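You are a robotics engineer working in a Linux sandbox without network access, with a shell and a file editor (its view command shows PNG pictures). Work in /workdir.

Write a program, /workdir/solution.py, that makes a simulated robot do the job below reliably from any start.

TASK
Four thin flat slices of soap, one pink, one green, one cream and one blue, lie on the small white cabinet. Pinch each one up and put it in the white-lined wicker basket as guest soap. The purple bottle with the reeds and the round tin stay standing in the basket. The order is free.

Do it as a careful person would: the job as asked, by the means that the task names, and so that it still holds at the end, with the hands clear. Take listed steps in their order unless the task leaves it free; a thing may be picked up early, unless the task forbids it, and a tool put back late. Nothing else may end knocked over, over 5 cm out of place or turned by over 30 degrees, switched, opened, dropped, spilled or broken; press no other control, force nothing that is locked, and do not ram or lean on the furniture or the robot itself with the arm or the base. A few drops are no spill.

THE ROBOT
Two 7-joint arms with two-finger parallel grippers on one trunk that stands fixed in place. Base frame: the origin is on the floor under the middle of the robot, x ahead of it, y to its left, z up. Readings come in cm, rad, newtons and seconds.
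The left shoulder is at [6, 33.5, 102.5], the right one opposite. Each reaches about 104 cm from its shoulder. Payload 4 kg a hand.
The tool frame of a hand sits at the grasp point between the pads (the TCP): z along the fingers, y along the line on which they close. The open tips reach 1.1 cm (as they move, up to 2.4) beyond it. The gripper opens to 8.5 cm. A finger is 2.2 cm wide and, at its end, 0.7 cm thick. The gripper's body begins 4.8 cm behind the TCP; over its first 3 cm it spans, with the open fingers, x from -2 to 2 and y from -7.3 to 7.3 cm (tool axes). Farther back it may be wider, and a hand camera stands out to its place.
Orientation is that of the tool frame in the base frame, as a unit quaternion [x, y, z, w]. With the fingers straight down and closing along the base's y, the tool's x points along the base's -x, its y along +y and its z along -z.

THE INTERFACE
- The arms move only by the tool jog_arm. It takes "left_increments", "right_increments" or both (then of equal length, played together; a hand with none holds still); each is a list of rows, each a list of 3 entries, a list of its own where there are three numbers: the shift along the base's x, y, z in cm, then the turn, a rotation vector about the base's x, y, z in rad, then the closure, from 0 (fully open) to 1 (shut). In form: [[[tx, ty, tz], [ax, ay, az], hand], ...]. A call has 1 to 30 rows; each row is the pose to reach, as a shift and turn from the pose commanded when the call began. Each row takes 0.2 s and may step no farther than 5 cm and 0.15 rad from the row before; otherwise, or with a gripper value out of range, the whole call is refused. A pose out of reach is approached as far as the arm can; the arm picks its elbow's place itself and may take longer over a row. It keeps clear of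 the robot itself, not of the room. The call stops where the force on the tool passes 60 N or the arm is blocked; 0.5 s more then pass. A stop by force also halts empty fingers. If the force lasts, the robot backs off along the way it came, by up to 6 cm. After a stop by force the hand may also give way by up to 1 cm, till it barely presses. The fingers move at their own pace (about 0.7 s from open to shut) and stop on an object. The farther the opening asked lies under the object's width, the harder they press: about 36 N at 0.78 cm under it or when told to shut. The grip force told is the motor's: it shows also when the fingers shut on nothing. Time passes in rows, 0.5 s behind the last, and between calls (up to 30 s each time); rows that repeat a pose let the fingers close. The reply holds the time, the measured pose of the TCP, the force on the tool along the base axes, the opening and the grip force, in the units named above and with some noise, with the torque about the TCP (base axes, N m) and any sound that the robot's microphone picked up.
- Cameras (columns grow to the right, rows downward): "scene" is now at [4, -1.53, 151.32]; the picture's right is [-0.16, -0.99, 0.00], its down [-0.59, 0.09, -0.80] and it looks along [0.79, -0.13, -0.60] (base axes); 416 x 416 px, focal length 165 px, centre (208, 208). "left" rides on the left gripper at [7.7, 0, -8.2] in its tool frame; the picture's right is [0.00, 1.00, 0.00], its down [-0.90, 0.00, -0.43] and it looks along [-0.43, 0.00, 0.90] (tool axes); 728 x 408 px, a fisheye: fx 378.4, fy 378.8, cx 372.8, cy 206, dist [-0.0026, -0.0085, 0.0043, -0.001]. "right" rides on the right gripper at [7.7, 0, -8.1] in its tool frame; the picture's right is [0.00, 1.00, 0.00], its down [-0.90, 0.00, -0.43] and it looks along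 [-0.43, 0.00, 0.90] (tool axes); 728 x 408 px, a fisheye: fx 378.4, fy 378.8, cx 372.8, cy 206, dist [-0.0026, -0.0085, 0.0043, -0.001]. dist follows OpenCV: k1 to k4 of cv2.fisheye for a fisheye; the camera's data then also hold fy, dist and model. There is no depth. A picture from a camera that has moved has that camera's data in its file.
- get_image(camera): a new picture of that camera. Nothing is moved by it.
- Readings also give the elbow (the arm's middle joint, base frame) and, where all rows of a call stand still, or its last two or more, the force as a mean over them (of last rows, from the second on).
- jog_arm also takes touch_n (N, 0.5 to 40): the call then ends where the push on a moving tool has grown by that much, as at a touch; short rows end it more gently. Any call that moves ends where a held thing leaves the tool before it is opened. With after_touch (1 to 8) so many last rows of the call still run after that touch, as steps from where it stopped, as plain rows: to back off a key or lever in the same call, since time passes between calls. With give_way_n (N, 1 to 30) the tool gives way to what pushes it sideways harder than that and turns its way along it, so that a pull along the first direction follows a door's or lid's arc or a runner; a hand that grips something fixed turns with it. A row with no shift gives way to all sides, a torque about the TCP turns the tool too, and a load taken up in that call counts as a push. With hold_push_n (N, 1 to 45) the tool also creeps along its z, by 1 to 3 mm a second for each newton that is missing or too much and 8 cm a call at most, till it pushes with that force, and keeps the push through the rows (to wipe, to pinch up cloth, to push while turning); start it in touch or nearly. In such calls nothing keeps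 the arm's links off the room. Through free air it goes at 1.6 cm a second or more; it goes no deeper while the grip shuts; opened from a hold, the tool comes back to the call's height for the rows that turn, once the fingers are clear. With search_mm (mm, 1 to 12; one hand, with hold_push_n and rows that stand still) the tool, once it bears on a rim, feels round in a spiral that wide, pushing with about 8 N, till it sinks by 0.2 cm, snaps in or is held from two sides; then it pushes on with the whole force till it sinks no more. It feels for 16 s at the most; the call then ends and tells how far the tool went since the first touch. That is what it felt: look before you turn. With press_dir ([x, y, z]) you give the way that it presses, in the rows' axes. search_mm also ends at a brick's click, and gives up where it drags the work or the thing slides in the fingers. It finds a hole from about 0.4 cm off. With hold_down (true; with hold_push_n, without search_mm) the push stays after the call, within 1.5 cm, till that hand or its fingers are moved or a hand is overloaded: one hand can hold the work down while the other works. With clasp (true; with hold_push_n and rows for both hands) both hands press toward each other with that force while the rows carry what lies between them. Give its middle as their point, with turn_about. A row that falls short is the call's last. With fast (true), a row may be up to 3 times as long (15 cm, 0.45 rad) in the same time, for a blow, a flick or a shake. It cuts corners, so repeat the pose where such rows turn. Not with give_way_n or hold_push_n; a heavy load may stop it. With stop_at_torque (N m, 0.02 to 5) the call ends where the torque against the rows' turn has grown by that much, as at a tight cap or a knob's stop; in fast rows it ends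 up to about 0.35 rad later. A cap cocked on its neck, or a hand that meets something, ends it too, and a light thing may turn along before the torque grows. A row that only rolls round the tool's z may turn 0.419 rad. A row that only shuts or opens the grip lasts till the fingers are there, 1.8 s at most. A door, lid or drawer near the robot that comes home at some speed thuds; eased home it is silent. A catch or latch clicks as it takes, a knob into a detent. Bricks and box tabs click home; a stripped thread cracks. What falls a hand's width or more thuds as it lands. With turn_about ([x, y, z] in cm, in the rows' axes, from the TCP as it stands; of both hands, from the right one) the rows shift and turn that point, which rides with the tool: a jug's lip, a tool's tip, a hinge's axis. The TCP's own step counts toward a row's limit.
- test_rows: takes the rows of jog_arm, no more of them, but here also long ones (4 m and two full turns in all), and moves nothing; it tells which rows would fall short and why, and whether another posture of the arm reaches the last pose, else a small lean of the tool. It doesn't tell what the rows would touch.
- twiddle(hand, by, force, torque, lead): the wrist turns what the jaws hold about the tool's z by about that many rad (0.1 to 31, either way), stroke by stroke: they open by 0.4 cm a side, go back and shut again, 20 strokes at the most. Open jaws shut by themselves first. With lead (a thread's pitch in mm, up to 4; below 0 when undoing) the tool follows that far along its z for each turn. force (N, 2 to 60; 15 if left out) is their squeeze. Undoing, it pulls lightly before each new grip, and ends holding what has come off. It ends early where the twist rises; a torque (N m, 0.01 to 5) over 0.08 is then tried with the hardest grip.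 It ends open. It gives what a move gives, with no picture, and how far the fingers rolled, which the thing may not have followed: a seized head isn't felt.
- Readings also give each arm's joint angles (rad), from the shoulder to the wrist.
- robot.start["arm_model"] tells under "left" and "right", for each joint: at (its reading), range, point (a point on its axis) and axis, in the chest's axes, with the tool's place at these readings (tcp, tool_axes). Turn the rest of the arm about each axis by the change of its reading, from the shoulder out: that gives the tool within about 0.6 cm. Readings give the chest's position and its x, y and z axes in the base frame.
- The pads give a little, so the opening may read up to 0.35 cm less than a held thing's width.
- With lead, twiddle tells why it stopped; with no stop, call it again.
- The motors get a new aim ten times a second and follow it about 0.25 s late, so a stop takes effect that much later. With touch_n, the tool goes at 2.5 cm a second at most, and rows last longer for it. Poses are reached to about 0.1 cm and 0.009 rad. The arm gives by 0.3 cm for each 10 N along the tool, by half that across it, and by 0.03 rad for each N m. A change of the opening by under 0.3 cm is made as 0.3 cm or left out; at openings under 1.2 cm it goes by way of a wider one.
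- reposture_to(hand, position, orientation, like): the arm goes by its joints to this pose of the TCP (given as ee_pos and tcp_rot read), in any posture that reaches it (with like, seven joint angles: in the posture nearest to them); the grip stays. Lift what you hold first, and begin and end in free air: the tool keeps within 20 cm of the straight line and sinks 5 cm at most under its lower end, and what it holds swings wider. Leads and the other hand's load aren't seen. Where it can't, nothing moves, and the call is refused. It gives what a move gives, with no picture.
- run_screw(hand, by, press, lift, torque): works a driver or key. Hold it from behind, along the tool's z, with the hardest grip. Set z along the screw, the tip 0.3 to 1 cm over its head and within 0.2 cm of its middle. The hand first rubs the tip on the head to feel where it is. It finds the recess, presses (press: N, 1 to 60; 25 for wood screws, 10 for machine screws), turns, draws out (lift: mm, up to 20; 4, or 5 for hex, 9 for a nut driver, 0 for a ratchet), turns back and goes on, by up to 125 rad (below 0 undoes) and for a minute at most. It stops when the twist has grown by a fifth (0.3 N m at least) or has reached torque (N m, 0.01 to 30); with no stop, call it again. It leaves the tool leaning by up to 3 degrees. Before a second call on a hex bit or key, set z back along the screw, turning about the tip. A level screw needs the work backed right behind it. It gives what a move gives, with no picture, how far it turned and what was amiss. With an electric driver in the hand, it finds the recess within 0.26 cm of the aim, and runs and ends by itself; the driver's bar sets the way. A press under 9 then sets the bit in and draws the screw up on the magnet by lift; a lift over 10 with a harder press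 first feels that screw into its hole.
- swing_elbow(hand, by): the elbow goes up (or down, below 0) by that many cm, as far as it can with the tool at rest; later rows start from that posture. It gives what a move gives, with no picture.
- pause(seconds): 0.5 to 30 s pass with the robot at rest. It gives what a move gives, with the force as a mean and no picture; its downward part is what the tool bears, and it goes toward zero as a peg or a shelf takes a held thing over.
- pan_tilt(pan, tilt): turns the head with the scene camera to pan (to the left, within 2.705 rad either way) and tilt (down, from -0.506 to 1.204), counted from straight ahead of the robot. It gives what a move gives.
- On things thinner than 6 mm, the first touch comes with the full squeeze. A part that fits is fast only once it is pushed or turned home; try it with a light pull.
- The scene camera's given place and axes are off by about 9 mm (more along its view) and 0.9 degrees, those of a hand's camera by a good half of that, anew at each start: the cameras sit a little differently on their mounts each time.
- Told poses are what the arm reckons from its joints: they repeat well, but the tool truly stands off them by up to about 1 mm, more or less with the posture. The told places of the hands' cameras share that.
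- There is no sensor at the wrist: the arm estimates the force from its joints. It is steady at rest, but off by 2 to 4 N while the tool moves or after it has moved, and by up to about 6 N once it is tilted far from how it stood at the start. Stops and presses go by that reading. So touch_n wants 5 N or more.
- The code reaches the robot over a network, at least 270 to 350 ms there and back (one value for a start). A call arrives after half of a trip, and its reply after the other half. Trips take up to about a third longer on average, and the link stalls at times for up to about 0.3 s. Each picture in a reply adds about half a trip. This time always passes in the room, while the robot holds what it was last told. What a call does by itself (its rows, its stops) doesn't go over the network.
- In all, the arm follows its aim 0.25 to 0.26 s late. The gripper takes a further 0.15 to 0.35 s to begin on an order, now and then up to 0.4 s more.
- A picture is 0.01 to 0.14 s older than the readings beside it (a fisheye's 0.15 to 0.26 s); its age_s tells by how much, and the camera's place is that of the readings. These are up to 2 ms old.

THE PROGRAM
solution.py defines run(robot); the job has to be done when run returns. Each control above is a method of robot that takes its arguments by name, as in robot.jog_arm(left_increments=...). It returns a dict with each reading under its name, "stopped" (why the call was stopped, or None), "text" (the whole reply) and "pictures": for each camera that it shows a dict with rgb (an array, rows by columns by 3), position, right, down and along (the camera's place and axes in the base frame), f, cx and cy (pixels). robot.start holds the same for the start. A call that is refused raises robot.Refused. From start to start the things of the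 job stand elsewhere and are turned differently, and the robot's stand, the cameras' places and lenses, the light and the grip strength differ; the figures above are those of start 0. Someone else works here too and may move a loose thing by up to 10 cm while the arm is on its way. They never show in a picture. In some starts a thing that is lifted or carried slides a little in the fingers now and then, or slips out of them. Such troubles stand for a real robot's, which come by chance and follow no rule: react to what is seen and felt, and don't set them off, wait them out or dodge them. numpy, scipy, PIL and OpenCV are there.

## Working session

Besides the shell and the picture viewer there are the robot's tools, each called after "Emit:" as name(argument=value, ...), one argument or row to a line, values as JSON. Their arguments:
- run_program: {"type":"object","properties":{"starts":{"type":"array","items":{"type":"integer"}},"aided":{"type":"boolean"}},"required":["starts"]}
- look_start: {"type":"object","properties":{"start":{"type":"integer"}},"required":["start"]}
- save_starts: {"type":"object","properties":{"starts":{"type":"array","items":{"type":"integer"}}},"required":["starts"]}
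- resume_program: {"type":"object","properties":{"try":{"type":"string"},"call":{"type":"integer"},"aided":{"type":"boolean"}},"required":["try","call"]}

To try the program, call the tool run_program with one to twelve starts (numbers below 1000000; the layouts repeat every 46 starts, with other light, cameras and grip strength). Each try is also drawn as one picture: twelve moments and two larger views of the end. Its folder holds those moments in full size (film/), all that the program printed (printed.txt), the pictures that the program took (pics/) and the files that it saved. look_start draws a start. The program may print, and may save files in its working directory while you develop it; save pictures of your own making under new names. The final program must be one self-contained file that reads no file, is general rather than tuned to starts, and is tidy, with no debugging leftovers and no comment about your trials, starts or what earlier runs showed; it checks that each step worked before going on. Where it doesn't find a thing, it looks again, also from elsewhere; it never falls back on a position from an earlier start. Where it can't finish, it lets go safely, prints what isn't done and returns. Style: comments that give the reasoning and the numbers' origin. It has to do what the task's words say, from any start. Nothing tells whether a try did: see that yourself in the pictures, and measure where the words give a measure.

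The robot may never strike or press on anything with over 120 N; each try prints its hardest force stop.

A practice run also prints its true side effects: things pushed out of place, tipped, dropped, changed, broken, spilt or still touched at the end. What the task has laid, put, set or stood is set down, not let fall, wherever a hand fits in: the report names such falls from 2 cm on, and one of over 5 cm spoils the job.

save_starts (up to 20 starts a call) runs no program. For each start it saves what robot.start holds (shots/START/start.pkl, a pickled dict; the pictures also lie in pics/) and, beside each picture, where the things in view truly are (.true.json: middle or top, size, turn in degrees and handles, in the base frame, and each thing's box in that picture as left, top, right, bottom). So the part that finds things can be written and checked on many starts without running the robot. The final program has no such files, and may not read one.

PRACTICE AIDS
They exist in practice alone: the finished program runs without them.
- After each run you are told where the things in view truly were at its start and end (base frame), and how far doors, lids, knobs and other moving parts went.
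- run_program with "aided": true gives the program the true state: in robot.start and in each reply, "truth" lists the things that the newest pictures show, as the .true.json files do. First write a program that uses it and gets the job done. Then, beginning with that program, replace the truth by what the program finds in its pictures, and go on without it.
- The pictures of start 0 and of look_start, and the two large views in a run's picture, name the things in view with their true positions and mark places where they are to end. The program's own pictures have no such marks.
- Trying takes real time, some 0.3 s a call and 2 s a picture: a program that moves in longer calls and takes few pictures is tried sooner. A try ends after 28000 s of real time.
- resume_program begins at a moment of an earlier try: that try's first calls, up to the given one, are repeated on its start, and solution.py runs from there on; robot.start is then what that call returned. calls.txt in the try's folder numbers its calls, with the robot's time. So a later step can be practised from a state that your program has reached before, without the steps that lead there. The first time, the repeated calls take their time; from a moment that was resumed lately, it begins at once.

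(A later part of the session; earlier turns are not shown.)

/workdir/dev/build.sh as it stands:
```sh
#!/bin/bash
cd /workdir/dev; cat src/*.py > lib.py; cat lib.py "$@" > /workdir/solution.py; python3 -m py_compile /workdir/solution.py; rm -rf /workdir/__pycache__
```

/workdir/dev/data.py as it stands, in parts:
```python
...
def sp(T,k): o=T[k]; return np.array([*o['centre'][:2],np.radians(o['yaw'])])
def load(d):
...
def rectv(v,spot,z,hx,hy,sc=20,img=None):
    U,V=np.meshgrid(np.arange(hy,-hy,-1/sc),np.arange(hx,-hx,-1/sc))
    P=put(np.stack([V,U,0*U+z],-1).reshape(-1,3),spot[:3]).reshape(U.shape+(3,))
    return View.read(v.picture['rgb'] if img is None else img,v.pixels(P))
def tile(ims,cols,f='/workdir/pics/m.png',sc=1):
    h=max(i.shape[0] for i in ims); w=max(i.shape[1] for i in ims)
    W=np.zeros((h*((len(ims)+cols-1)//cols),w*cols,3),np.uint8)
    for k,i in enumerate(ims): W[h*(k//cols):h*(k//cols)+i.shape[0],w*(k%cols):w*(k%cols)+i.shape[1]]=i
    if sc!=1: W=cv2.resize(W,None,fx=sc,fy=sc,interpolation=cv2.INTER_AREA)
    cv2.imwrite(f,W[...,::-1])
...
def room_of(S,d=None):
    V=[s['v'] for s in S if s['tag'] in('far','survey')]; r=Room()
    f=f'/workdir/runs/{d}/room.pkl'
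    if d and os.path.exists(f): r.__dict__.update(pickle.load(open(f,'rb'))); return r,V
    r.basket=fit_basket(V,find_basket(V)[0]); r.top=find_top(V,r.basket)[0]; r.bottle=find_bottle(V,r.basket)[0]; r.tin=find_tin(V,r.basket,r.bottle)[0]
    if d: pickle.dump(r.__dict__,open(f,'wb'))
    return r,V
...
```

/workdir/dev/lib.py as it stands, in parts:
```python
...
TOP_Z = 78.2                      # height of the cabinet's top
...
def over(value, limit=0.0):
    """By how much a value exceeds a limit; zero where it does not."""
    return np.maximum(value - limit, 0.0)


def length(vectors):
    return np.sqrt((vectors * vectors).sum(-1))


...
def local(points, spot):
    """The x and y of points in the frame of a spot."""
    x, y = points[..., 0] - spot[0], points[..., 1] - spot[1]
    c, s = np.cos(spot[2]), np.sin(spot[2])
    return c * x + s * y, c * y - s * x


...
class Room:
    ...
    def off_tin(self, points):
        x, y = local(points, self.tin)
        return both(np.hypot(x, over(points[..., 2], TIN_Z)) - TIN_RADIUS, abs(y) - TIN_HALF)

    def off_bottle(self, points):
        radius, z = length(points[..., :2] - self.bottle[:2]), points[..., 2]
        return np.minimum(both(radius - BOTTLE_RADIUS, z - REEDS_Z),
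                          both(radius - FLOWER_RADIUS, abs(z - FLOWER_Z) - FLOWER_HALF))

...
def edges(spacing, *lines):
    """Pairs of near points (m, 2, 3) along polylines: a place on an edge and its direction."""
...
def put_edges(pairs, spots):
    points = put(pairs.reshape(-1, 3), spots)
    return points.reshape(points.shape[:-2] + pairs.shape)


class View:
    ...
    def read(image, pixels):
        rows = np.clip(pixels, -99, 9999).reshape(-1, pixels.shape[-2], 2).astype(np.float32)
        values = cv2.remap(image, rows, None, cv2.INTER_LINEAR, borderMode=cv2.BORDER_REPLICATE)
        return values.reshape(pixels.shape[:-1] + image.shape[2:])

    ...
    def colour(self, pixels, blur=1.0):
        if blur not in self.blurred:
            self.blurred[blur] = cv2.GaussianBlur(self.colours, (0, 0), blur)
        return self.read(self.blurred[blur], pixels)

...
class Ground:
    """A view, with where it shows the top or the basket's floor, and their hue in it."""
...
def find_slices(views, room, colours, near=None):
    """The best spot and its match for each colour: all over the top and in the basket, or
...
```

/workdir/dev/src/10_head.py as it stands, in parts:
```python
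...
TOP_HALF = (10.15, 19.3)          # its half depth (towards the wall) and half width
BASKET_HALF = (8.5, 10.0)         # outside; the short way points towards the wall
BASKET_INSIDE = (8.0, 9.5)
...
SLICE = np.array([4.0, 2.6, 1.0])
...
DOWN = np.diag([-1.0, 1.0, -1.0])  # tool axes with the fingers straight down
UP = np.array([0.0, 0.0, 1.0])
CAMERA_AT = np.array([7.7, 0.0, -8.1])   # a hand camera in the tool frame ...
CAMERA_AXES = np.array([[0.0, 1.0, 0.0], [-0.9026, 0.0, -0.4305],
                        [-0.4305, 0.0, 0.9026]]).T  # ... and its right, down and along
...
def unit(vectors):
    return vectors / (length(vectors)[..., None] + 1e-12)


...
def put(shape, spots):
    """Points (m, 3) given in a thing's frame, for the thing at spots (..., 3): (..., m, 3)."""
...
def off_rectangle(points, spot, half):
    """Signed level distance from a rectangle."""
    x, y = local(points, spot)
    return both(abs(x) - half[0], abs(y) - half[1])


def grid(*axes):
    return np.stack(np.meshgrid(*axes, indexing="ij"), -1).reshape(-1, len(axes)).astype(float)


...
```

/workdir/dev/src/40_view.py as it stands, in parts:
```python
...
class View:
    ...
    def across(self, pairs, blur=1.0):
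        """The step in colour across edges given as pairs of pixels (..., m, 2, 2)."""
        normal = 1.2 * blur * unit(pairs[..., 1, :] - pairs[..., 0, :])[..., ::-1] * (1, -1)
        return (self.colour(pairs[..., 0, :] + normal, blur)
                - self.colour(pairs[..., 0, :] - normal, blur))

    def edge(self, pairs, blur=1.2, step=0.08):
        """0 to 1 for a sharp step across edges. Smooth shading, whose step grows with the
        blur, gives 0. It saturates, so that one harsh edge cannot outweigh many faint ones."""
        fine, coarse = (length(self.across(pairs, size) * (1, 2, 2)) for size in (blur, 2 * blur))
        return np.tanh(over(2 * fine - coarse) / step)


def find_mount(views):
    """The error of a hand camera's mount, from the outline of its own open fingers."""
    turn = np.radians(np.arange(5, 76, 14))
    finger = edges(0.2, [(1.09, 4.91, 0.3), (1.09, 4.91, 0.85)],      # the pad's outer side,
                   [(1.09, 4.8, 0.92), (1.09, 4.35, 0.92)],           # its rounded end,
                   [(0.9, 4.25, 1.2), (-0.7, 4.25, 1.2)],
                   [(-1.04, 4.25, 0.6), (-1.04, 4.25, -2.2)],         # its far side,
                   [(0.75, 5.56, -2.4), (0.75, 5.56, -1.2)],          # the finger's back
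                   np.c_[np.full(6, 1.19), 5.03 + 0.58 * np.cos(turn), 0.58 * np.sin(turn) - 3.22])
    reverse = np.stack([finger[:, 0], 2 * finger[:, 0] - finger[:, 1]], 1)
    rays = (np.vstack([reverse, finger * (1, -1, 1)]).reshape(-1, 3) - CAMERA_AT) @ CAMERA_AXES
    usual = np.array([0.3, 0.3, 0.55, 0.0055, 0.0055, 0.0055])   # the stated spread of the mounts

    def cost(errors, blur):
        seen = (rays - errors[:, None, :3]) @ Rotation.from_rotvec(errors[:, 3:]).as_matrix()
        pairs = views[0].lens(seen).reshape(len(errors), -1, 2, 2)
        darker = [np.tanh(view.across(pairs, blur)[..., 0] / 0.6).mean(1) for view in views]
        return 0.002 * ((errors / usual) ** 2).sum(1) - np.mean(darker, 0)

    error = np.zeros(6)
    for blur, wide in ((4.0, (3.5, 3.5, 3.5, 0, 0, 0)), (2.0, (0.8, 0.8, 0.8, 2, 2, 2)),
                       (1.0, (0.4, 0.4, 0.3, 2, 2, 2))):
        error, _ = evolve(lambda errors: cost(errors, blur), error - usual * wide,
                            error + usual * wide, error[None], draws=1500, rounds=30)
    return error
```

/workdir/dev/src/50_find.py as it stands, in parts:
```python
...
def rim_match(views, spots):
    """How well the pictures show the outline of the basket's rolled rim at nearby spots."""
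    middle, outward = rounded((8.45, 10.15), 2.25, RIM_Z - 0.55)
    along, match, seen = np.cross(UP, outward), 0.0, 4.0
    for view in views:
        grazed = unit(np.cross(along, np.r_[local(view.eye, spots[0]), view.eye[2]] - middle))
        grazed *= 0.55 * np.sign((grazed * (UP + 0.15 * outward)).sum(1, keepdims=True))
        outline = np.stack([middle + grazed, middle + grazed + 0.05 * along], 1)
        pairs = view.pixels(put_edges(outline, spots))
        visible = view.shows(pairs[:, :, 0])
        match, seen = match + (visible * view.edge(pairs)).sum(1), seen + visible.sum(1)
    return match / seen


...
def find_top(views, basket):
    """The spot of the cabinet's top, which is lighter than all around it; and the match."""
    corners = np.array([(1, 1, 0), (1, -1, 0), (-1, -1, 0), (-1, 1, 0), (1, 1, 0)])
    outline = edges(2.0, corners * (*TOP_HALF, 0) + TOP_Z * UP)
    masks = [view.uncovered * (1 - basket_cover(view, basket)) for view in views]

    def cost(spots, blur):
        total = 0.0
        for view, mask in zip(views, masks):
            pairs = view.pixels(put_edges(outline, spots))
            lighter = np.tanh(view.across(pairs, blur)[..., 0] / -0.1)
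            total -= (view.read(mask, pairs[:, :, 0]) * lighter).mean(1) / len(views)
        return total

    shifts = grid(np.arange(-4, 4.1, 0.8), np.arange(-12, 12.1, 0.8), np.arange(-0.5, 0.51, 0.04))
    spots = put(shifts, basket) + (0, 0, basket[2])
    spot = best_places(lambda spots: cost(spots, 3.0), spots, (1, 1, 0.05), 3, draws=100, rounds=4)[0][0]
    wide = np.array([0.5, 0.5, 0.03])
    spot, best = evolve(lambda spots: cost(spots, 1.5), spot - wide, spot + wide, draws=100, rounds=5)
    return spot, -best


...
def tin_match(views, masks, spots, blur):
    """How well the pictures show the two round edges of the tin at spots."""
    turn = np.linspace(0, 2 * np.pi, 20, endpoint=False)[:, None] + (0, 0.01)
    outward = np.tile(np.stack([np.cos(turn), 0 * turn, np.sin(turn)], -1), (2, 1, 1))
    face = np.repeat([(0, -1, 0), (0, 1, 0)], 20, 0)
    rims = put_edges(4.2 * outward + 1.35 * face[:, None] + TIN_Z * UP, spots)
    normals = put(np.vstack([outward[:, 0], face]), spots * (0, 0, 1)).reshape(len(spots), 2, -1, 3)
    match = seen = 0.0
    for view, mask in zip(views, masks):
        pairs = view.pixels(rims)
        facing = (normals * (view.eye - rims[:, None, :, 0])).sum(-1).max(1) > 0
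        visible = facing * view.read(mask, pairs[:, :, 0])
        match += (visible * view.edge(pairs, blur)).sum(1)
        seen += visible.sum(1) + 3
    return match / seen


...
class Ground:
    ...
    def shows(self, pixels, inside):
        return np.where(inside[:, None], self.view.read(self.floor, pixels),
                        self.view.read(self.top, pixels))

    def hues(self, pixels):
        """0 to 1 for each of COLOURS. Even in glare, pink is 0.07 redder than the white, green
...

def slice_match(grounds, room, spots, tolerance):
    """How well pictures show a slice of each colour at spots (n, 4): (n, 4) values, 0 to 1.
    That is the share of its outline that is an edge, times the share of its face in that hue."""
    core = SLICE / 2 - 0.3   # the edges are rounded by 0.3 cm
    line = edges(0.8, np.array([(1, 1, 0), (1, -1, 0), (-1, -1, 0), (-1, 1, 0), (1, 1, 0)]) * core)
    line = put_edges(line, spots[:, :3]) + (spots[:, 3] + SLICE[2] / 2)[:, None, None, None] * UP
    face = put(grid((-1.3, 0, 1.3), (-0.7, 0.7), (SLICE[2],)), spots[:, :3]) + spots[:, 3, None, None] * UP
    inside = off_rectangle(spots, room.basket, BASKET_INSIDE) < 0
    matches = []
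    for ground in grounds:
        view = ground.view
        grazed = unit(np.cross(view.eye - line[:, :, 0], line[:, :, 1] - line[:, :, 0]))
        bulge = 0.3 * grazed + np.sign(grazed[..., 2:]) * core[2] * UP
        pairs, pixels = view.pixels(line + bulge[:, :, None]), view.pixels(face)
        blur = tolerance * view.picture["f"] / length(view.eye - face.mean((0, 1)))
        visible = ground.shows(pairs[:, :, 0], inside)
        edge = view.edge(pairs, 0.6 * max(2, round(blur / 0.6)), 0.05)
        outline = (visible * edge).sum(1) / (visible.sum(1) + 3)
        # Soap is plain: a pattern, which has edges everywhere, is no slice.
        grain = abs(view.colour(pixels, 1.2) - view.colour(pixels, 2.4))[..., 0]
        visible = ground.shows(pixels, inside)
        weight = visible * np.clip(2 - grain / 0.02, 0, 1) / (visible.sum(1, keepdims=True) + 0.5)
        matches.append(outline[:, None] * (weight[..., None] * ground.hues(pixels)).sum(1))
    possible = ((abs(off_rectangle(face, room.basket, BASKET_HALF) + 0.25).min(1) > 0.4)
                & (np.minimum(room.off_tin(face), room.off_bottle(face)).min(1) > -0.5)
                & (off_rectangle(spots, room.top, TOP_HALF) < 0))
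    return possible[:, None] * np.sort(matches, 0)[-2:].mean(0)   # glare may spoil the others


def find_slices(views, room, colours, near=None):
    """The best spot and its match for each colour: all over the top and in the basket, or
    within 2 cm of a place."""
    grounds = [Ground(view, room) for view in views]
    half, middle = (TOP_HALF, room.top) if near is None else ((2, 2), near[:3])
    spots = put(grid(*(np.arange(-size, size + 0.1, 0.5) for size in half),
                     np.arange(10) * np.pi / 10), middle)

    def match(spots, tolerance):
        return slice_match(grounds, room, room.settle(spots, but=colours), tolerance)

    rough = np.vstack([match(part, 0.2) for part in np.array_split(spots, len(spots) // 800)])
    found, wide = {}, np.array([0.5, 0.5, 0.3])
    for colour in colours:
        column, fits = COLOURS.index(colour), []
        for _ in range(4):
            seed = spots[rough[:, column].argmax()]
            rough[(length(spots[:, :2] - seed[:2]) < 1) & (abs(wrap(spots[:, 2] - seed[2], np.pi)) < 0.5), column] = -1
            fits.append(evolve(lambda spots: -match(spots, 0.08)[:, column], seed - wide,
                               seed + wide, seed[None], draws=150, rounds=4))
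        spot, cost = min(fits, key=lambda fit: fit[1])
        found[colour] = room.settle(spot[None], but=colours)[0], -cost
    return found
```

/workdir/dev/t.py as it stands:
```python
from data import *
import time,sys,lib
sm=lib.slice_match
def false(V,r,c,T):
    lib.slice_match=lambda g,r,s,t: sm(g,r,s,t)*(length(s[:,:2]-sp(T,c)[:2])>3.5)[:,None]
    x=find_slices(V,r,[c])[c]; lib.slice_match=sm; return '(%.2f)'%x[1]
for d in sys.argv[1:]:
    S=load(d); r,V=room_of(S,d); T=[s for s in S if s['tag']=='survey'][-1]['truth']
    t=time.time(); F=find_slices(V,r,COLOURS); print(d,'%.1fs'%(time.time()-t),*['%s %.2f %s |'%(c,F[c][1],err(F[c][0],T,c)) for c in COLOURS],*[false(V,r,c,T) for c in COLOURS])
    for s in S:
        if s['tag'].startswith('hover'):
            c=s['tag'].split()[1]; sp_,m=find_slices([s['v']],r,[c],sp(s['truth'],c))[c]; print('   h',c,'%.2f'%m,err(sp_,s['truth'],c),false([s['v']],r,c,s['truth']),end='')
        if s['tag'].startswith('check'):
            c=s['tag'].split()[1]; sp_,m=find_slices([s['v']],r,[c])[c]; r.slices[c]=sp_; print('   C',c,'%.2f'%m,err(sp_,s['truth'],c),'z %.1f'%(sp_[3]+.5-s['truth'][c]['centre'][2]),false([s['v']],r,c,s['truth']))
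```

View /workdir/start0/pics/000_scene.png

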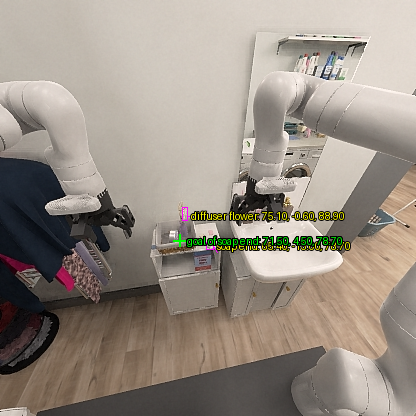

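View /workdir/runs/010_start2/film.png

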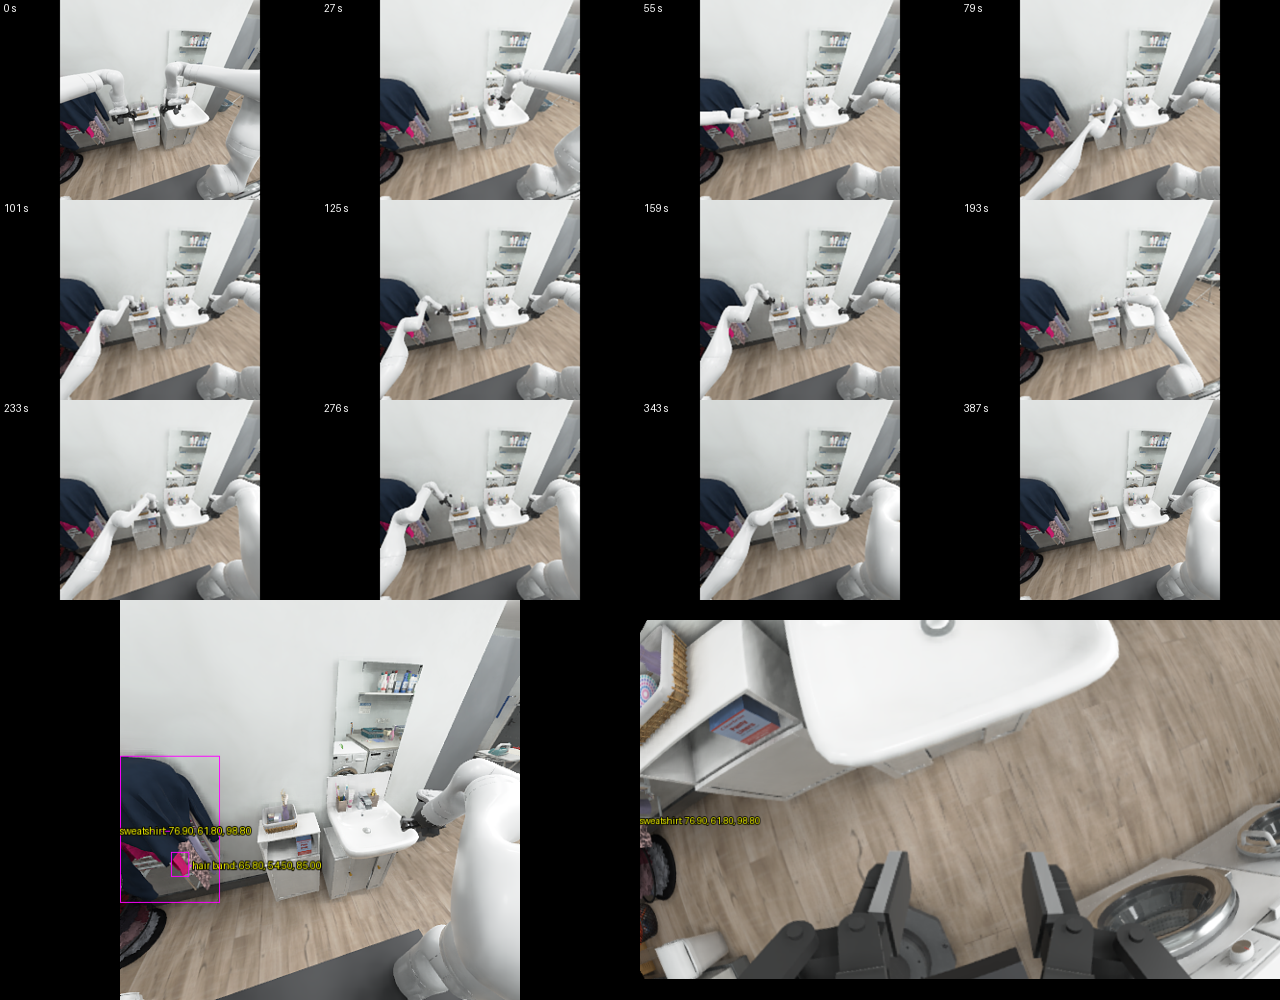

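```bash
cd /workdir && cat runs/010_start2/printed.txt | head -30; cat runs/010_start2/calls.txt | head -30; cat dev/t2.py; cat dev/exp.py; python3 - <<'E'
import json
for n in range(34):
    t=json.load(open(f'/workdir/shots/{n}/pics/000_scene.true.json'))['things']
    b=[o for o in t if o['name']=='wicker basket']
    s=[(round(o['centre'][0],1),round(o['centre'][1],1),round(o['yaw'])) for o in t if o['name']=='soap end']
    print(n,b and (b[0].get('centre'),b[0].get('yaw')),s)
E
```

```text
1 4.8 s jog_arm
2 9.2 s jog_arm
3 13.6 s jog_arm
4 17.8 s jog_arm
5 18.1 s get_image
6 22.7 s jog_arm
7 26.9 s jog_arm
8 31.1 s jog_arm
9 31.4 s get_image
10 35.6 s jog_arm
11 36.0 s get_image
12 39.9 s jog_arm
13 43.3 s jog_arm
14 43.6 s get_image
15 49.5 s jog_arm
16 55.0 s jog_arm
17 55.3 s get_image
18 60.4 s jog_arm
19 60.7 s get_image
20 63.2 s jog_arm
21 63.5 s get_image
22 73.4 s jog_arm
23 73.7 s get_image
24 76.1 s jog_arm
25 79.5 s jog_arm
26 80.8 s jog_arm
27 81.1 s get_image
28 83.8 s jog_arm
29 84.1 s get_image
30 86.7 s jog_arm
from data import *
ims=[]
for d in [f'008_start{n}' for n in (0,5,25,28)]:
    S=load(d); r,V=room_of(S,d); T=[s for s in S if s['tag']=='survey'][-1]['truth']
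    F=find_slices(V,r,['cream'])['cream']; print(local(F[0],r.basket),F,slice_match([Ground(v,r) for v in V],r,r.settle(sp(T,'cream')[None]),.08))
    for spot in (F[0],np.r_[sp(T,'cream'),TOP_Z]):
      for v in V:
        g=Ground(v,r); im=v.picture['rgb'].copy(); m=(g.floor if spot[3]>TOP_Z else g.top)<.5; im[m]=im[m]*(1,.7,.7)
        ims.append(rectv(v,spot[:3],spot[3]+.7,3.5,3.5,18,im))
tile(ims,14)


np.set_printoptions(precision=2,suppress=True,linewidth=200)
def run(robot):
    a=Arm(robot,'left')
    for rows in ([[[2,0,0],[0,0,0],0],[[4,0,0],[0,0,0],0]],[[[2,0,0],[0,0,-.1*k],0] for k in range(1,9)],[[[10*k,0,0],[0,0,0],0] for k in range(1,4)]):
        r=robot.test_rows(left_increments=rows); print({k:v for k,v in r.items() if k!='pictures'})
    for h,by in (('right',5),('right',5)):
        try: r=robot.swing_elbow(hand=h,by=by); print(r['text'][:r['text'].find('time_s')+14],r['stopped'],r['right_joint angles'],r['right_elbow'],r['right_ee_pos'],'left_ee_pos' in r)
        except robot.Refused as e: print('refused',e)
0 (None, 0.0) [(74.8, -15.5, -2), (65.4, -13.0, 143), (71.8, -10.2, 20), (69.0, 16.7, 90)]
1 (None, 0.0) [(77.6, -20.1, 52), (67.1, -15.4, -111), (70.0, -21.6, 137), (82.8, 12.0, 92)]
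2 [] [(91.4, -18.2, 117), (77.2, -12.7, -179), (89.1, -9.8, -13), (84.2, 16.7, 90)]
3 [] [(87.1, -15.5, -73), (76.8, -18.1, 36), (77.1, -12.7, 175), (82.7, 16.7, 90)]
4 [] [(85.6, -15.4, 114), (75.4, -17.5, -31), (77.7, -9.5, -77), (83.2, 16.7, 90)]
5 [] [(73.9, -13.2, -12), (87.1, -12.5, 167), (73.1, -7.9, 3), (78.3, 21.7, 90)]
6 (None, 0.0) [(76.3, -9.5, -89), (85.5, -11.8, -45), (86.0, -4.6, 134), (73.3, 21.7, 90)]
7 [] [(85.2, -13.2, -17), (74.9, -18.0, 90), (75.7, -12.3, -153), (78.4, 16.7, 90)]
8 (None, 0.0) [(65.4, -15.3, 176), (77.3, -12.1, 2), (70.7, -14.2, -102), (73.6, 16.7, 90)]
9 [] [(79.0, -22.9, 160), (72.9, -19.4, -90), (85.6, -14.4, 38), (73.0, 12.5, 2)]
10 (None, 0.0) [(72.8, -11.1, -87), (59.1, -13.1, 164), (66.9, -4.3, -14), (58.0, 21.7, 90)]
11 (None, 0.0) [(71.3, -18.8, 53), (64.8, -23.0, 90), (79.2, -15.2, -63), (68.3, 11.7, 90)]
12 [] [(70.2, -11.6, 160), (79.7, -17.8, 70), (86.5, -15.1, -13), (79.5, 16.7, 90)]
13 [] [(70.9, -15.1, 13), (85.7, -17.2, -62), (86.1, -9.9, -114), (79.3, 16.7, 90)]
14 [] [(86.8, -23.2, -176), (70.9, -18.6, 62), (77.7, -15.6, -114), (79.2, 11.7, 90)]
15 [] [(88.5, -6.8, -46), (81.8, -11.7, 81), (79.9, -5.7, 99), (78.2, 21.7, 90)]
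16 [] [(87.1, -5.6, -179), (76.5, -8.0, -34), (87.2, -12.4, -125), (78.3, 21.7, 90)]
17 [] [(84.9, -16.7, 138), (71.5, -12.8, -145), (78.8, -13.3, -91), (79.4, 16.7, 90)]
18 [] [(79.9, -14.1, 122), (70.7, -13.8, -69), (85.6, -12.6, -173), (78.8, 16.7, 90)]
19 [] [(77.8, -10.6, 144), (70.3, -12.4, -108), (84.4, -11.2, 143), (78.4, 16.7, 90)]
20 [] [(83.4, -16.6, -31), (72.8, -19.3, 23), (83.0, -22.5, 105), (78.5, 11.7, 90)]
21 [] [(81.4, -5.1, 163), (74.2, -8.9, 94), (86.7, -10.2, -19), (79.0, 21.7, 90)]
22 [] [(85.1, -17.9, -70), (75.0, -17.5, -85), (91.1, -12.5, 174), (83.8, 16.7, 90)]
23 (None, 0.0) [(73.8, -11.9, 128), (70.6, -18.0, 90), (83.7, -13.9, 31), (74.1, 16.7, 90)]
24 (None, 0.0) [(83.2, -15.6, -10), (71.9, -16.0, -12), (82.2, -22.4, 109), (73.5, 11.7, 90)]
25 [] [(69.1, 53.8, -28), (76.4, 54.1, -26), (61.9, 44.6, 111), (47.2, 70.8, 135)]
26 [] [(67.0, -12.0, -68), (81.6, -15.6, -34), (78.6, -9.6, -140), (73.9, 16.7, 90)]
27 [] [(84.9, -18.3, 63), (88.5, -12.6, -162), (76.8, -16.8, -10), (82.7, 16.7, 90)]
28 [] [(87.5, -16.7, 174), (85.6, -9.6, -16), (78.5, -16.2, 138), (84.2, 17.8, -180)]
29 [] [(80.7, -8.9, 9), (79.5, -15.4, 106), (91.1, -12.4, -170), (84.2, 16.7, 90)]
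30 (None, 0.0) [(70.5, -16.5, 39), (70.1, -23.5, -168), (80.3, -18.8, -169), (68.1, 11.7, 90)]
31 [] [(88.8, -16.7, -148), (88.9, -10.8, -91), (84.8, -10.0, -95), (82.8, 16.7, 90)]
32 [] [(71.0, -7.0, 31), (77.6, -11.3, -142), (86.0, -7.2, 0), (79.2, 21.7, 90)]
33 [] [(84.8, -21.3, 28), (76.7, -16.6, -13), (82.5, -15.1, -110), (77.3, 11.7, 90)]
```

```bash
cd /workdir/dev && cat > t2.py <<'E'
from data import *
import lib,sys
sm=lib.slice_match
ims=[]
for d in sys.argv[1:]:
    S=load(d); r,V=room_of(S,d); T=[s for s in S if s['tag']=='survey'][-1]['truth']
    lib.slice_match=lambda g,r,s,t: sm(g,r,s,t)*(length(s[:,:2]-sp(T,'cream')[:2])>3.5)[:,None]
    F=find_slices(V,r,['cream'])['cream']; lib.slice_match=sm
    print(d,np.array(local(F[0],r.basket)),F)
    for spot in (F[0],np.r_[sp(T,'cream'),TOP_Z]):
      for v in V:
        g=Ground(v,r); im=v.picture['rgb'].copy(); m=(g.floor if spot[3]>TOP_Z else g.top)<.5; im[m]=im[m]*(1,.7,.7)
        ims.append(rectv(v,spot[:3],spot[3]+.7,3.5,3.5,15,im))
tile(ims,14)
E
python3 t2.py 008_start{0,2,5,9,10,25,28,31}
```

```text
008_start0 [11.05 11.61] (array([81.96, 16.81,  1.56, 78.2 ]), 0.509280653853657)
008_start2 [-5.94 -4.63] (array([81.32, -0.44,  1.75, 78.7 ]), 0.515042921599444)
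008_start5 [ 1.13 11.83] (array([81.32, 21.37,  1.55, 78.2 ]), 0.480039377176093)
008_start9 [-12.14 -18.8 ] (array([ 70.41, -19.68,   1.58,  78.2 ]), 0.52831015473612)
008_start10 [-4.59 12.8 ] (array([55.23, 22.  ,  1.58, 78.2 ]), 0.5447014373037866)
008_start25 [ 5.87 -0.55] (array([62.01, 67.99,  2.47, 78.7 ]), 0.5387034824785949)
008_start28 [ 9.13 11.95] (array([92.26, 16.72,  1.55, 78.2 ]), 0.4949272022434479)
008_start31 [-5.67 -2.89] (array([79.72,  1.31,  1.43, 78.7 ]), 0.5061619328538255)
```

View /workdir/pics/m.png

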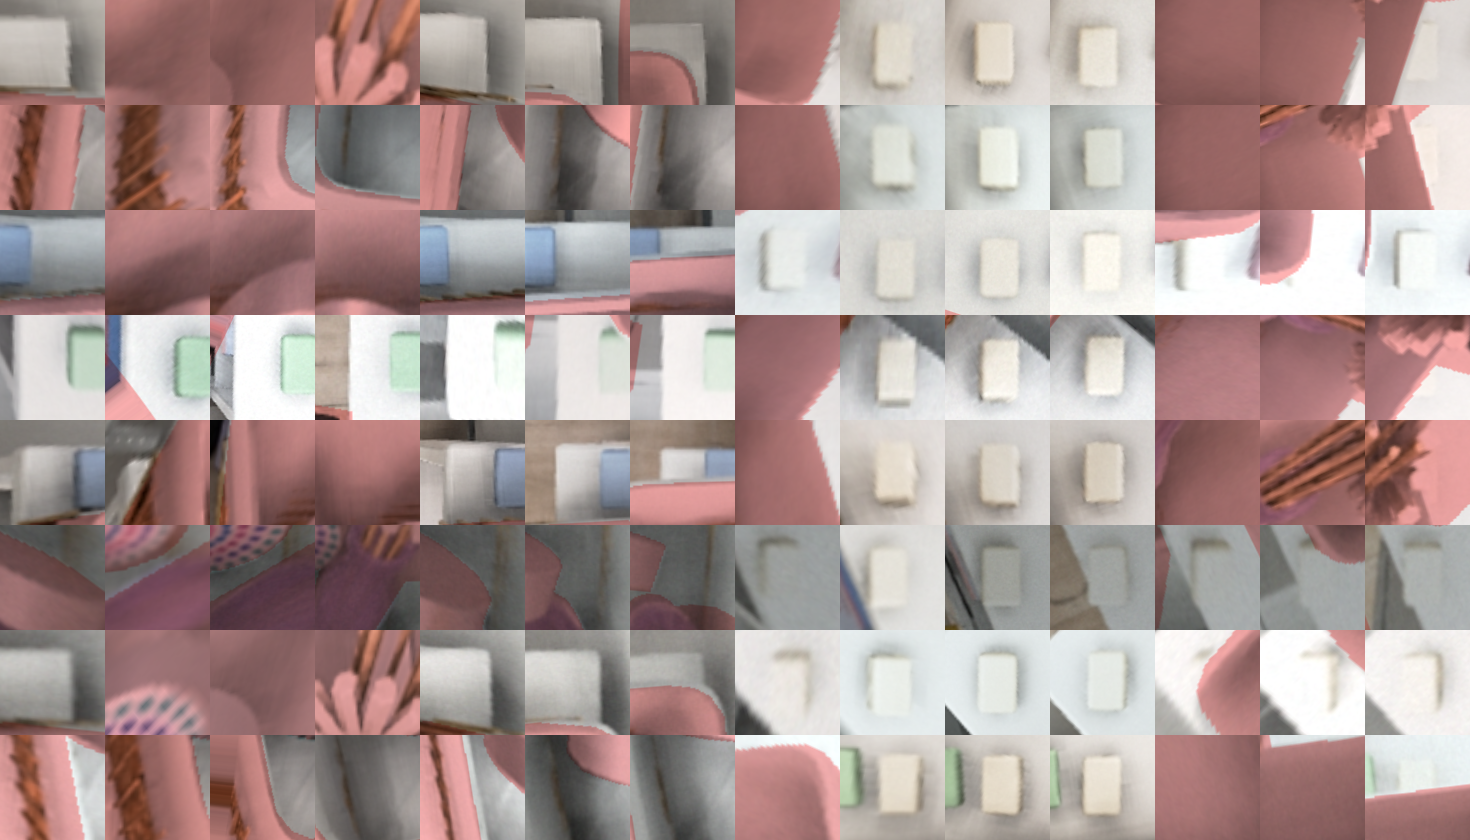

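```bash
cd /workdir/dev && python3 - <<'E'
import re
s=open('src/50_find.py').read()
old=s[s.index('def slice_match'):s.index('def find_slices')]
new='''def slice_match(grounds, room, spots, tolerance):
    """How well pictures show a slice of each colour at spots (n, 4): (n, 4) values, 0 to 1.
    That is the share of its outline that is an edge, times the share of its face in that hue."""
    core = SLICE / 2 - 0.3   # the edges are rounded by 0.3 cm
    line = edges(0.8, SQUARE * core)
    sides = unit(line[:, 1] - line[:, 0]) @ unit(np.diff(SQUARE, axis=0)).T > 0.5
    lift = spots[:, 3, None, None] * UP
    line = put_edges(line + SLICE[2] / 2 * UP, spots[:, :3]) + lift[:, None]
    face = put(grid((-1.3, 0, 1.3), (-0.7, 0.7), (SLICE[2],)), spots[:, :3]) + lift
    inside = off_rectangle(spots, room.basket, BASKET_INSIDE) < 0
    matches = []
    for ground in grounds:
        view = ground.view
        grazed = unit(np.cross(view.eye - line[:, :, 0], line[:, :, 1] - line[:, :, 0]))
        bulge = 0.3 * grazed + np.sign(grazed[..., 2:]) * core[2] * UP
        pairs, pixels = view.pixels(line + bulge[:, :, None]), view.pixels(face)
        blur = tolerance * view.picture["f"] / length(view.eye - face.mean((0, 1)))
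        visible = ground.shows(pairs[:, :, 0], inside)
        edge = visible * view.edge(pairs, 0.6 * max(2, round(blur / 0.6)), 0.05)
        # A corner of the cabinet has edges too, but not all round: the weakest side counts half.
        weakest = ((edge @ sides + 0.2) / (visible @ sides + 0.5)).min(1)
        outline = np.sqrt(weakest * edge.sum(1) / (visible.sum(1) + 3))
        # Soap is plain: a pattern, which has edges everywhere, is no slice.
        grain = abs(view.colour(pixels, 1.2) - view.colour(pixels, 2.4))[..., 0]
        visible = ground.shows(pixels, inside)
        weight = visible * np.clip(2 - grain / 0.02, 0, 1) / (visible.sum(1, keepdims=True) + 0.5)
        matches.append(outline[:, None] * (weight[..., None] * ground.hues(pixels)).sum(1))
    possible = ((abs(off_rectangle(face, room.basket, BASKET_HALF) + 0.25).min(1) > 0.4)
                & (np.minimum(room.off_tin(face), room.off_bottle(face)).min(1) > -0.5)
                & (off_rectangle(spots, room.top, TOP_HALF) < 0))
    return possible[:, None] * np.sort(matches, 0)[-2:].mean(0)   # glare may spoil the others


'''
s=s.replace(old,new)
s=s.replace('''    corners = np.array([(1, 1, 0), (1, -1, 0), (-1, -1, 0), (-1, 1, 0), (1, 1, 0)])
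    outline = edges(2.0, corners * (*TOP_HALF, 0) + TOP_Z * UP)''','''    outline = edges(2.0, SQUARE * (*TOP_HALF, 0) + TOP_Z * UP)''')
open('src/50_find.py','w').write(s)
h=open('src/10_head.py').read()
h=h.replace('''UP = np.array([0.0, 0.0, 1.0])
''','''UP = np.array([0.0, 0.0, 1.0])
SQUARE = np.array([(1, 1, 0), (1, -1, 0), (-1, -1, 0), (-1, 1, 0), (1, 1, 0)], float)
''')
open('src/10_head.py','w').write(h)
E
./build.sh; (python3 t.py 008_start{0,2,5,9,10,25,28,31} > /tmp/a.txt &  python3 t.py 009_start5 010_start{0,2,31} > /tmp/b.txt; wait); cat /tmp/a.txt /tmp/b.txt
```

```text
008_start0 2.7s pink 0.73 0.34/0.07 | green 0.78 0.21/0.01 | cream 0.68 0.34/0.05 | blue 0.80 0.27/0.03 | (0.16) (0.18) (0.38) (0.16)
008_start2 2.5s pink 0.81 0.07/0.01 | green 0.79 0.10/0.00 | cream 0.72 0.01/0.04 | blue 0.81 0.09/0.02 | (0.16) (0.09) (0.42) (0.07)
008_start5 2.5s pink 0.60 0.45/0.09 | green 0.64 0.04/0.06 | cream 0.60 0.45/0.04 | blue 0.78 0.30/0.03 | (0.18) (0.12) (0.37) (0.26)
008_start9 2.4s pink 0.74 0.10/0.01 | green 0.79 0.11/0.00 | cream 0.63 0.31/0.01 | blue 0.77 0.25/0.03 | (0.09) (0.14) (0.36) (0.19)
008_start10 2.6s pink 0.65 0.48/0.03 | green 0.74 0.08/0.14 | cream 0.69 0.09/0.00 | blue 0.81 0.02/0.04 | (0.20) (0.19) (0.37) (0.09)
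008_start25 2.6s pink 0.74 0.26/0.06 | green 0.74 0.19/0.01 | cream 0.60 0.28/0.01 | blue 0.80 0.23/0.02 | (0.15) (0.15) (0.44) (0.08)
008_start28 2.8s pink 0.79 0.16/0.04 | green 0.79 0.20/0.05 | cream 0.59 0.19/0.01 | blue 0.79 0.21/0.03 | (0.10) (0.07) (0.42) (0.18)
008_start31 2.7s pink 0.79 0.42/0.02 | green 0.77 0.39/0.01 | cream 0.63 0.30/0.02 | blue 0.80 0.19/0.01 | (0.18) (0.08) (0.44) (0.07)
009_start5 2.6s pink 0.70 0.10/0.21 | green 0.78 0.14/0.01 | cream 0.67 0.10/0.01 | blue 0.81 0.22/0.05 | (0.20) (0.12) (0.41) (0.13)
   h pink 0.77 0.29/0.05 (0.11)   h pink 0.73 1.75/0.06 (0.23)   C pink 0.81 0.04/0.01 z 0.0 (0.06)
   h cream 0.67 0.27/0.02 (0.36)   C cream 0.80 0.04/0.01 z 0.0 (0.55)
   h blue 0.80 0.14/0.01 (0.01)   h blue 0.81 0.04/0.01 (0.02)   C blue 0.81 0.08/0.01 z 0.0 (0.07)
   h green 0.81 0.07/0.01 (0.08)   C green 0.81 0.14/0.01 z 0.0 (0.08)
010_start0 2.4s pink 0.76 0.25/0.03 | green 0.80 0.21/0.00 | cream 0.72 0.27/0.03 | blue 0.81 0.14/0.01 | (0.17) (0.15) (0.42) (0.05)
   h green 0.81 0.16/0.03 (0.10)   h pink 0.80 0.29/0.01 (0.06)   C pink 0.81 0.06/0.04 z 0.0 (0.07)
   h blue 0.81 0.16/0.00 (0.03)   C blue 0.81 0.08/0.07 z -1.0 (0.06)
   h cream 0.74 0.25/0.03 (0.40)   C cream 0.81 0.09/0.03 z 0.0 (0.51)
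010_start2 2.5s pink 0.81 0.02/0.03 | green 0.79 0.06/0.00 | cream 0.75 0.01/0.02 | blue 0.81 0.08/0.02 | (0.15) (0.17) (0.41) (0.09)
   h green 0.81 0.03/0.01 (0.13)   C green 0.80 0.18/0.00 z 0.0 (0.08)
   h blue 0.64 0.28/0.02 (0.04)   C blue 0.81 0.16/0.03 z 0.0 (0.07)
   h pink 0.81 0.10/0.03 (0.05)   h pink 0.81 0.06/0.01 (0.03)   C pink 0.81 0.15/0.04 z 0.0 (0.12)
   h cream 0.79 0.09/0.00 (0.36)   h cream 0.80 0.10/0.01 (0.45)   C cream 0.81 0.06/0.01 z 0.0 (0.48)
010_start31 2.5s pink 0.80 0.14/0.00 | green 0.80 0.18/0.00 | cream 0.73 0.16/0.04 | blue 0.79 0.16/0.07 | (0.20) (0.08) (0.44) (0.11)
   h blue 0.81 0.15/0.02 (0.02)   C blue 0.81 0.21/0.00 z 0.0 (0.09)
   h pink 0.81 0.28/0.01 (0.09)   h pink 0.81 0.17/0.01 (0.04)   C pink 0.81 0.12/0.01 z 0.0 (0.08)
   h cream 0.81 0.03/0.01 (0.41)   h cream 0.81 0.13/0.01 (0.48)   C cream 0.81 0.25/0.04 z 0.0 (0.54)
   h green 0.81 0.14/0.01 (0.08)   h green 0.81 0.23/0.01 (0.05)   C green 0.59 0.35/0.10 z 0.9 (0.06)
```

```bash
cd /workdir/dev && cp -r src src_bak1 && python3 - <<'E'
s=open('src/40_view.py').read()
old=s[s.index('    def edge(self'):s.index('def find_mount')]
new='''    def edge(self, pairs, blur=1.2, step=0.08):
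        """The step in colour across edges, with a length of 0 to 1 for how sharp it is. Smooth
        shading, whose step grows with the blur, gives 0. The length saturates, so that one harsh
        edge cannot outweigh many faint ones."""
        fine, coarse = (self.across(pairs, size) * (1, 2, 2) for size in (blur, 2 * blur))
        return unit(fine) * np.tanh(over(2 * length(fine) - length(coarse)) / step)[..., None]


'''
s=s.replace(old,new); open('src/40_view.py','w').write(s)
s=open('src/50_find.py').read()
s=s.replace("match, seen = match + (visible * view.edge(pairs)).sum(1), seen + visible.sum(1)","match, seen = match + (visible * length(view.edge(pairs))).sum(1), seen + visible.sum(1)")
s=s.replace("match += (visible * view.edge(pairs, blur)).sum(1)","match += (visible * length(view.edge(pairs, blur))).sum(1)")
old=s[s.index("        edge = visible * view.edge"):s.index("        # Soap is plain")]
new='''        steps = visible[..., None] * view.edge(pairs, 0.6 * max(2, round(blur / 0.6)), 0.05)
        # Along a side the steps of a true edge add up, while grain cancels out. A corner of
        # the cabinet has such sides too, but not all round, so the weakest side counts half.
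        edge = length(sides.T @ steps)
        weakest = ((edge + 0.2) / (visible @ sides + 0.5)).min(1)
        outline = np.sqrt(weakest * edge.sum(1) / (visible.sum(1) + 3))
'''
s=s.replace(old,new); open('src/50_find.py','w').write(s)
E
./build.sh; (python3 t.py 008_start{0,2,5,9,10,25,28,31} > /tmp/a.txt &  python3 t.py 009_start5 010_start{0,2,31} > /tmp/b.txt; wait); cat /tmp/a.txt /tmp/b.txt; python3 t2.py 008_start{0,2,5,9,10,25,28,31}
```

```text
008_start0 2.9s pink 0.71 0.34/0.04 | green 0.75 0.20/0.00 | cream 0.68 0.35/0.03 | blue 0.80 0.27/0.03 | (0.16) (0.13) (0.36) (0.13)
008_start2 2.8s pink 0.77 0.09/0.01 | green 0.79 0.09/0.00 | cream 0.71 0.01/0.03 | blue 0.81 0.08/0.00 | (0.16) (0.07) (0.39) (0.06)
008_start5 2.9s pink 0.55 0.50/0.06 | green 0.61 0.68/0.02 | cream 0.59 0.45/0.03 | blue 0.78 0.30/0.02 | (0.14) (0.10) (0.36) (0.21)
008_start9 2.7s pink 0.72 0.07/0.01 | green 0.78 0.12/0.03 | cream 0.62 0.31/0.03 | blue 0.77 0.25/0.03 | (0.07) (0.12) (0.31) (0.19)
008_start10 2.8s pink 0.63 0.46/0.04 | green 0.65 0.05/0.07 | cream 0.68 0.14/0.03 | blue 0.80 0.04/0.01 | (0.17) (0.18) (0.36) (0.08)
008_start25 2.8s pink 0.73 0.24/0.03 | green 0.71 0.19/0.01 | cream 0.56 0.25/0.03 | blue 0.80 0.24/0.02 | (0.15) (0.12) (0.44) (0.06)
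008_start28 2.8s pink 0.76 0.20/0.05 | green 0.79 0.21/0.03 | cream 0.56 0.20/0.02 | blue 0.79 0.20/0.00 | (0.09) (0.05) (0.35) (0.17)
008_start31 2.8s pink 0.78 0.42/0.03 | green 0.77 0.40/0.01 | cream 0.62 0.30/0.02 | blue 0.80 0.19/0.01 | (0.18) (0.06) (0.39) (0.06)
009_start5 2.9s pink 0.68 0.15/0.09 | green 0.76 0.16/0.01 | cream 0.66 0.09/0.01 | blue 0.80 0.22/0.02 | (0.15) (0.11) (0.37) (0.13)
   h pink 0.71 0.31/0.06 (0.10)   h pink 0.71 1.76/0.04 (0.20)   C pink 0.62 0.13/0.03 z 0.0 (0.05)
   h cream 0.66 0.27/0.01 (0.18)   C cream 0.78 0.00/0.00 z 0.0 (0.41)
   h blue 0.78 0.15/0.03 (0.01)   h blue 0.80 0.08/0.01 (0.02)   C blue 0.79 0.09/0.00 z 0.0 (0.05)
   h green 0.80 0.15/0.01 (0.06)   C green 0.78 0.13/0.03 z 0.0 (0.05)
010_start0 2.6s pink 0.75 0.28/0.02 | green 0.76 0.19/0.02 | cream 0.69 0.26/0.04 | blue 0.80 0.15/0.01 | (0.15) (0.12) (0.47) (0.05)
   h green 0.74 0.14/0.05 (0.07)   h pink 0.78 0.26/0.03 (0.05)   C pink 0.81 0.08/0.01 z 0.0 (0.05)
   h blue 0.78 0.21/0.02 (0.03)   C blue 0.79 0.18/0.02 z -1.0 (0.05)
   h cream 0.72 0.26/0.02 (0.38)   C cream 0.79 0.13/0.01 z 0.0 (0.48)
010_start2 2.8s pink 0.78 0.01/0.04 | green 0.79 0.03/0.00 | cream 0.71 0.01/0.01 | blue 0.80 0.07/0.04 | (0.15) (0.15) (0.39) (0.05)
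   h green 0.81 0.02/0.01 (0.11)   C green 0.78 0.16/0.01 z 0.0 (0.06)
   h blue 0.63 0.29/0.03 (0.03)   C blue 0.80 0.15/0.02 z 0.0 (0.06)
   h pink 0.78 0.03/0.07 (0.04)   h pink 0.80 0.04/0.00 (0.03)   C pink 0.79 0.23/0.03 z 0.0 (0.08)
   h cream 0.77 0.08/0.01 (0.35)   h cream 0.78 0.09/0.01 (0.38)   C cream 0.80 0.07/0.01 z 0.0 (0.41)
010_start31 2.8s pink 0.79 0.15/0.01 | green 0.80 0.18/0.01 | cream 0.72 0.17/0.03 | blue 0.79 0.16/0.04 | (0.20) (0.08) (0.39) (0.11)
   h blue 0.79 0.10/0.01 (0.01)   C blue 0.80 0.20/0.01 z 0.0 (0.06)
   h pink 0.79 0.28/0.00 (0.09)   h pink 0.80 0.15/0.02 (0.03)   C pink 0.80 0.04/0.03 z 0.0 (0.06)
   h cream 0.78 0.04/0.03 (0.40)   h cream 0.81 0.16/0.00 (0.42)   C cream 0.78 0.27/0.02 z 0.0 (0.40)
   h green 0.79 0.15/0.02 (0.05)   h green 0.79 0.21/0.00 (0.04)   C green 0.44 0.36/0.26 z 0.9 (0.04)
008_start0 [5.16 3.87] (array([76.46,  8.79,  1.03, 78.7 ]), 0.36055923144032703)
008_start2 [-5.98 -2.69] (array([81.2 ,  1.5 ,  1.61, 78.7 ]), 0.3877450056347253)
008_start5 [-2.33  7.89] (array([78.05, 17.26,  2.32, 78.7 ]), 0.36085166056849605)
008_start9 [ 4.16 -8.11] (array([86.4 , -8.53,  0.  , 78.7 ]), 0.3068413060797306)
008_start10 [11.51 -1.05] (array([72.03,  9.  ,  1.57, 78.2 ]), 0.36252961926673377)
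008_start25 [-3.47  6.38] (array([50.59, 65.79,  2.52, 78.7 ]), 0.4443260220897224)
008_start28 [-6.01 -7.45] (array([78.  , -3.34,  1.26, 78.7 ]), 0.3542046005623618)
008_start31 [-5.63 -2.53] (array([79.75,  1.68,  1.55, 78.7 ]), 0.38706962615276796)
```

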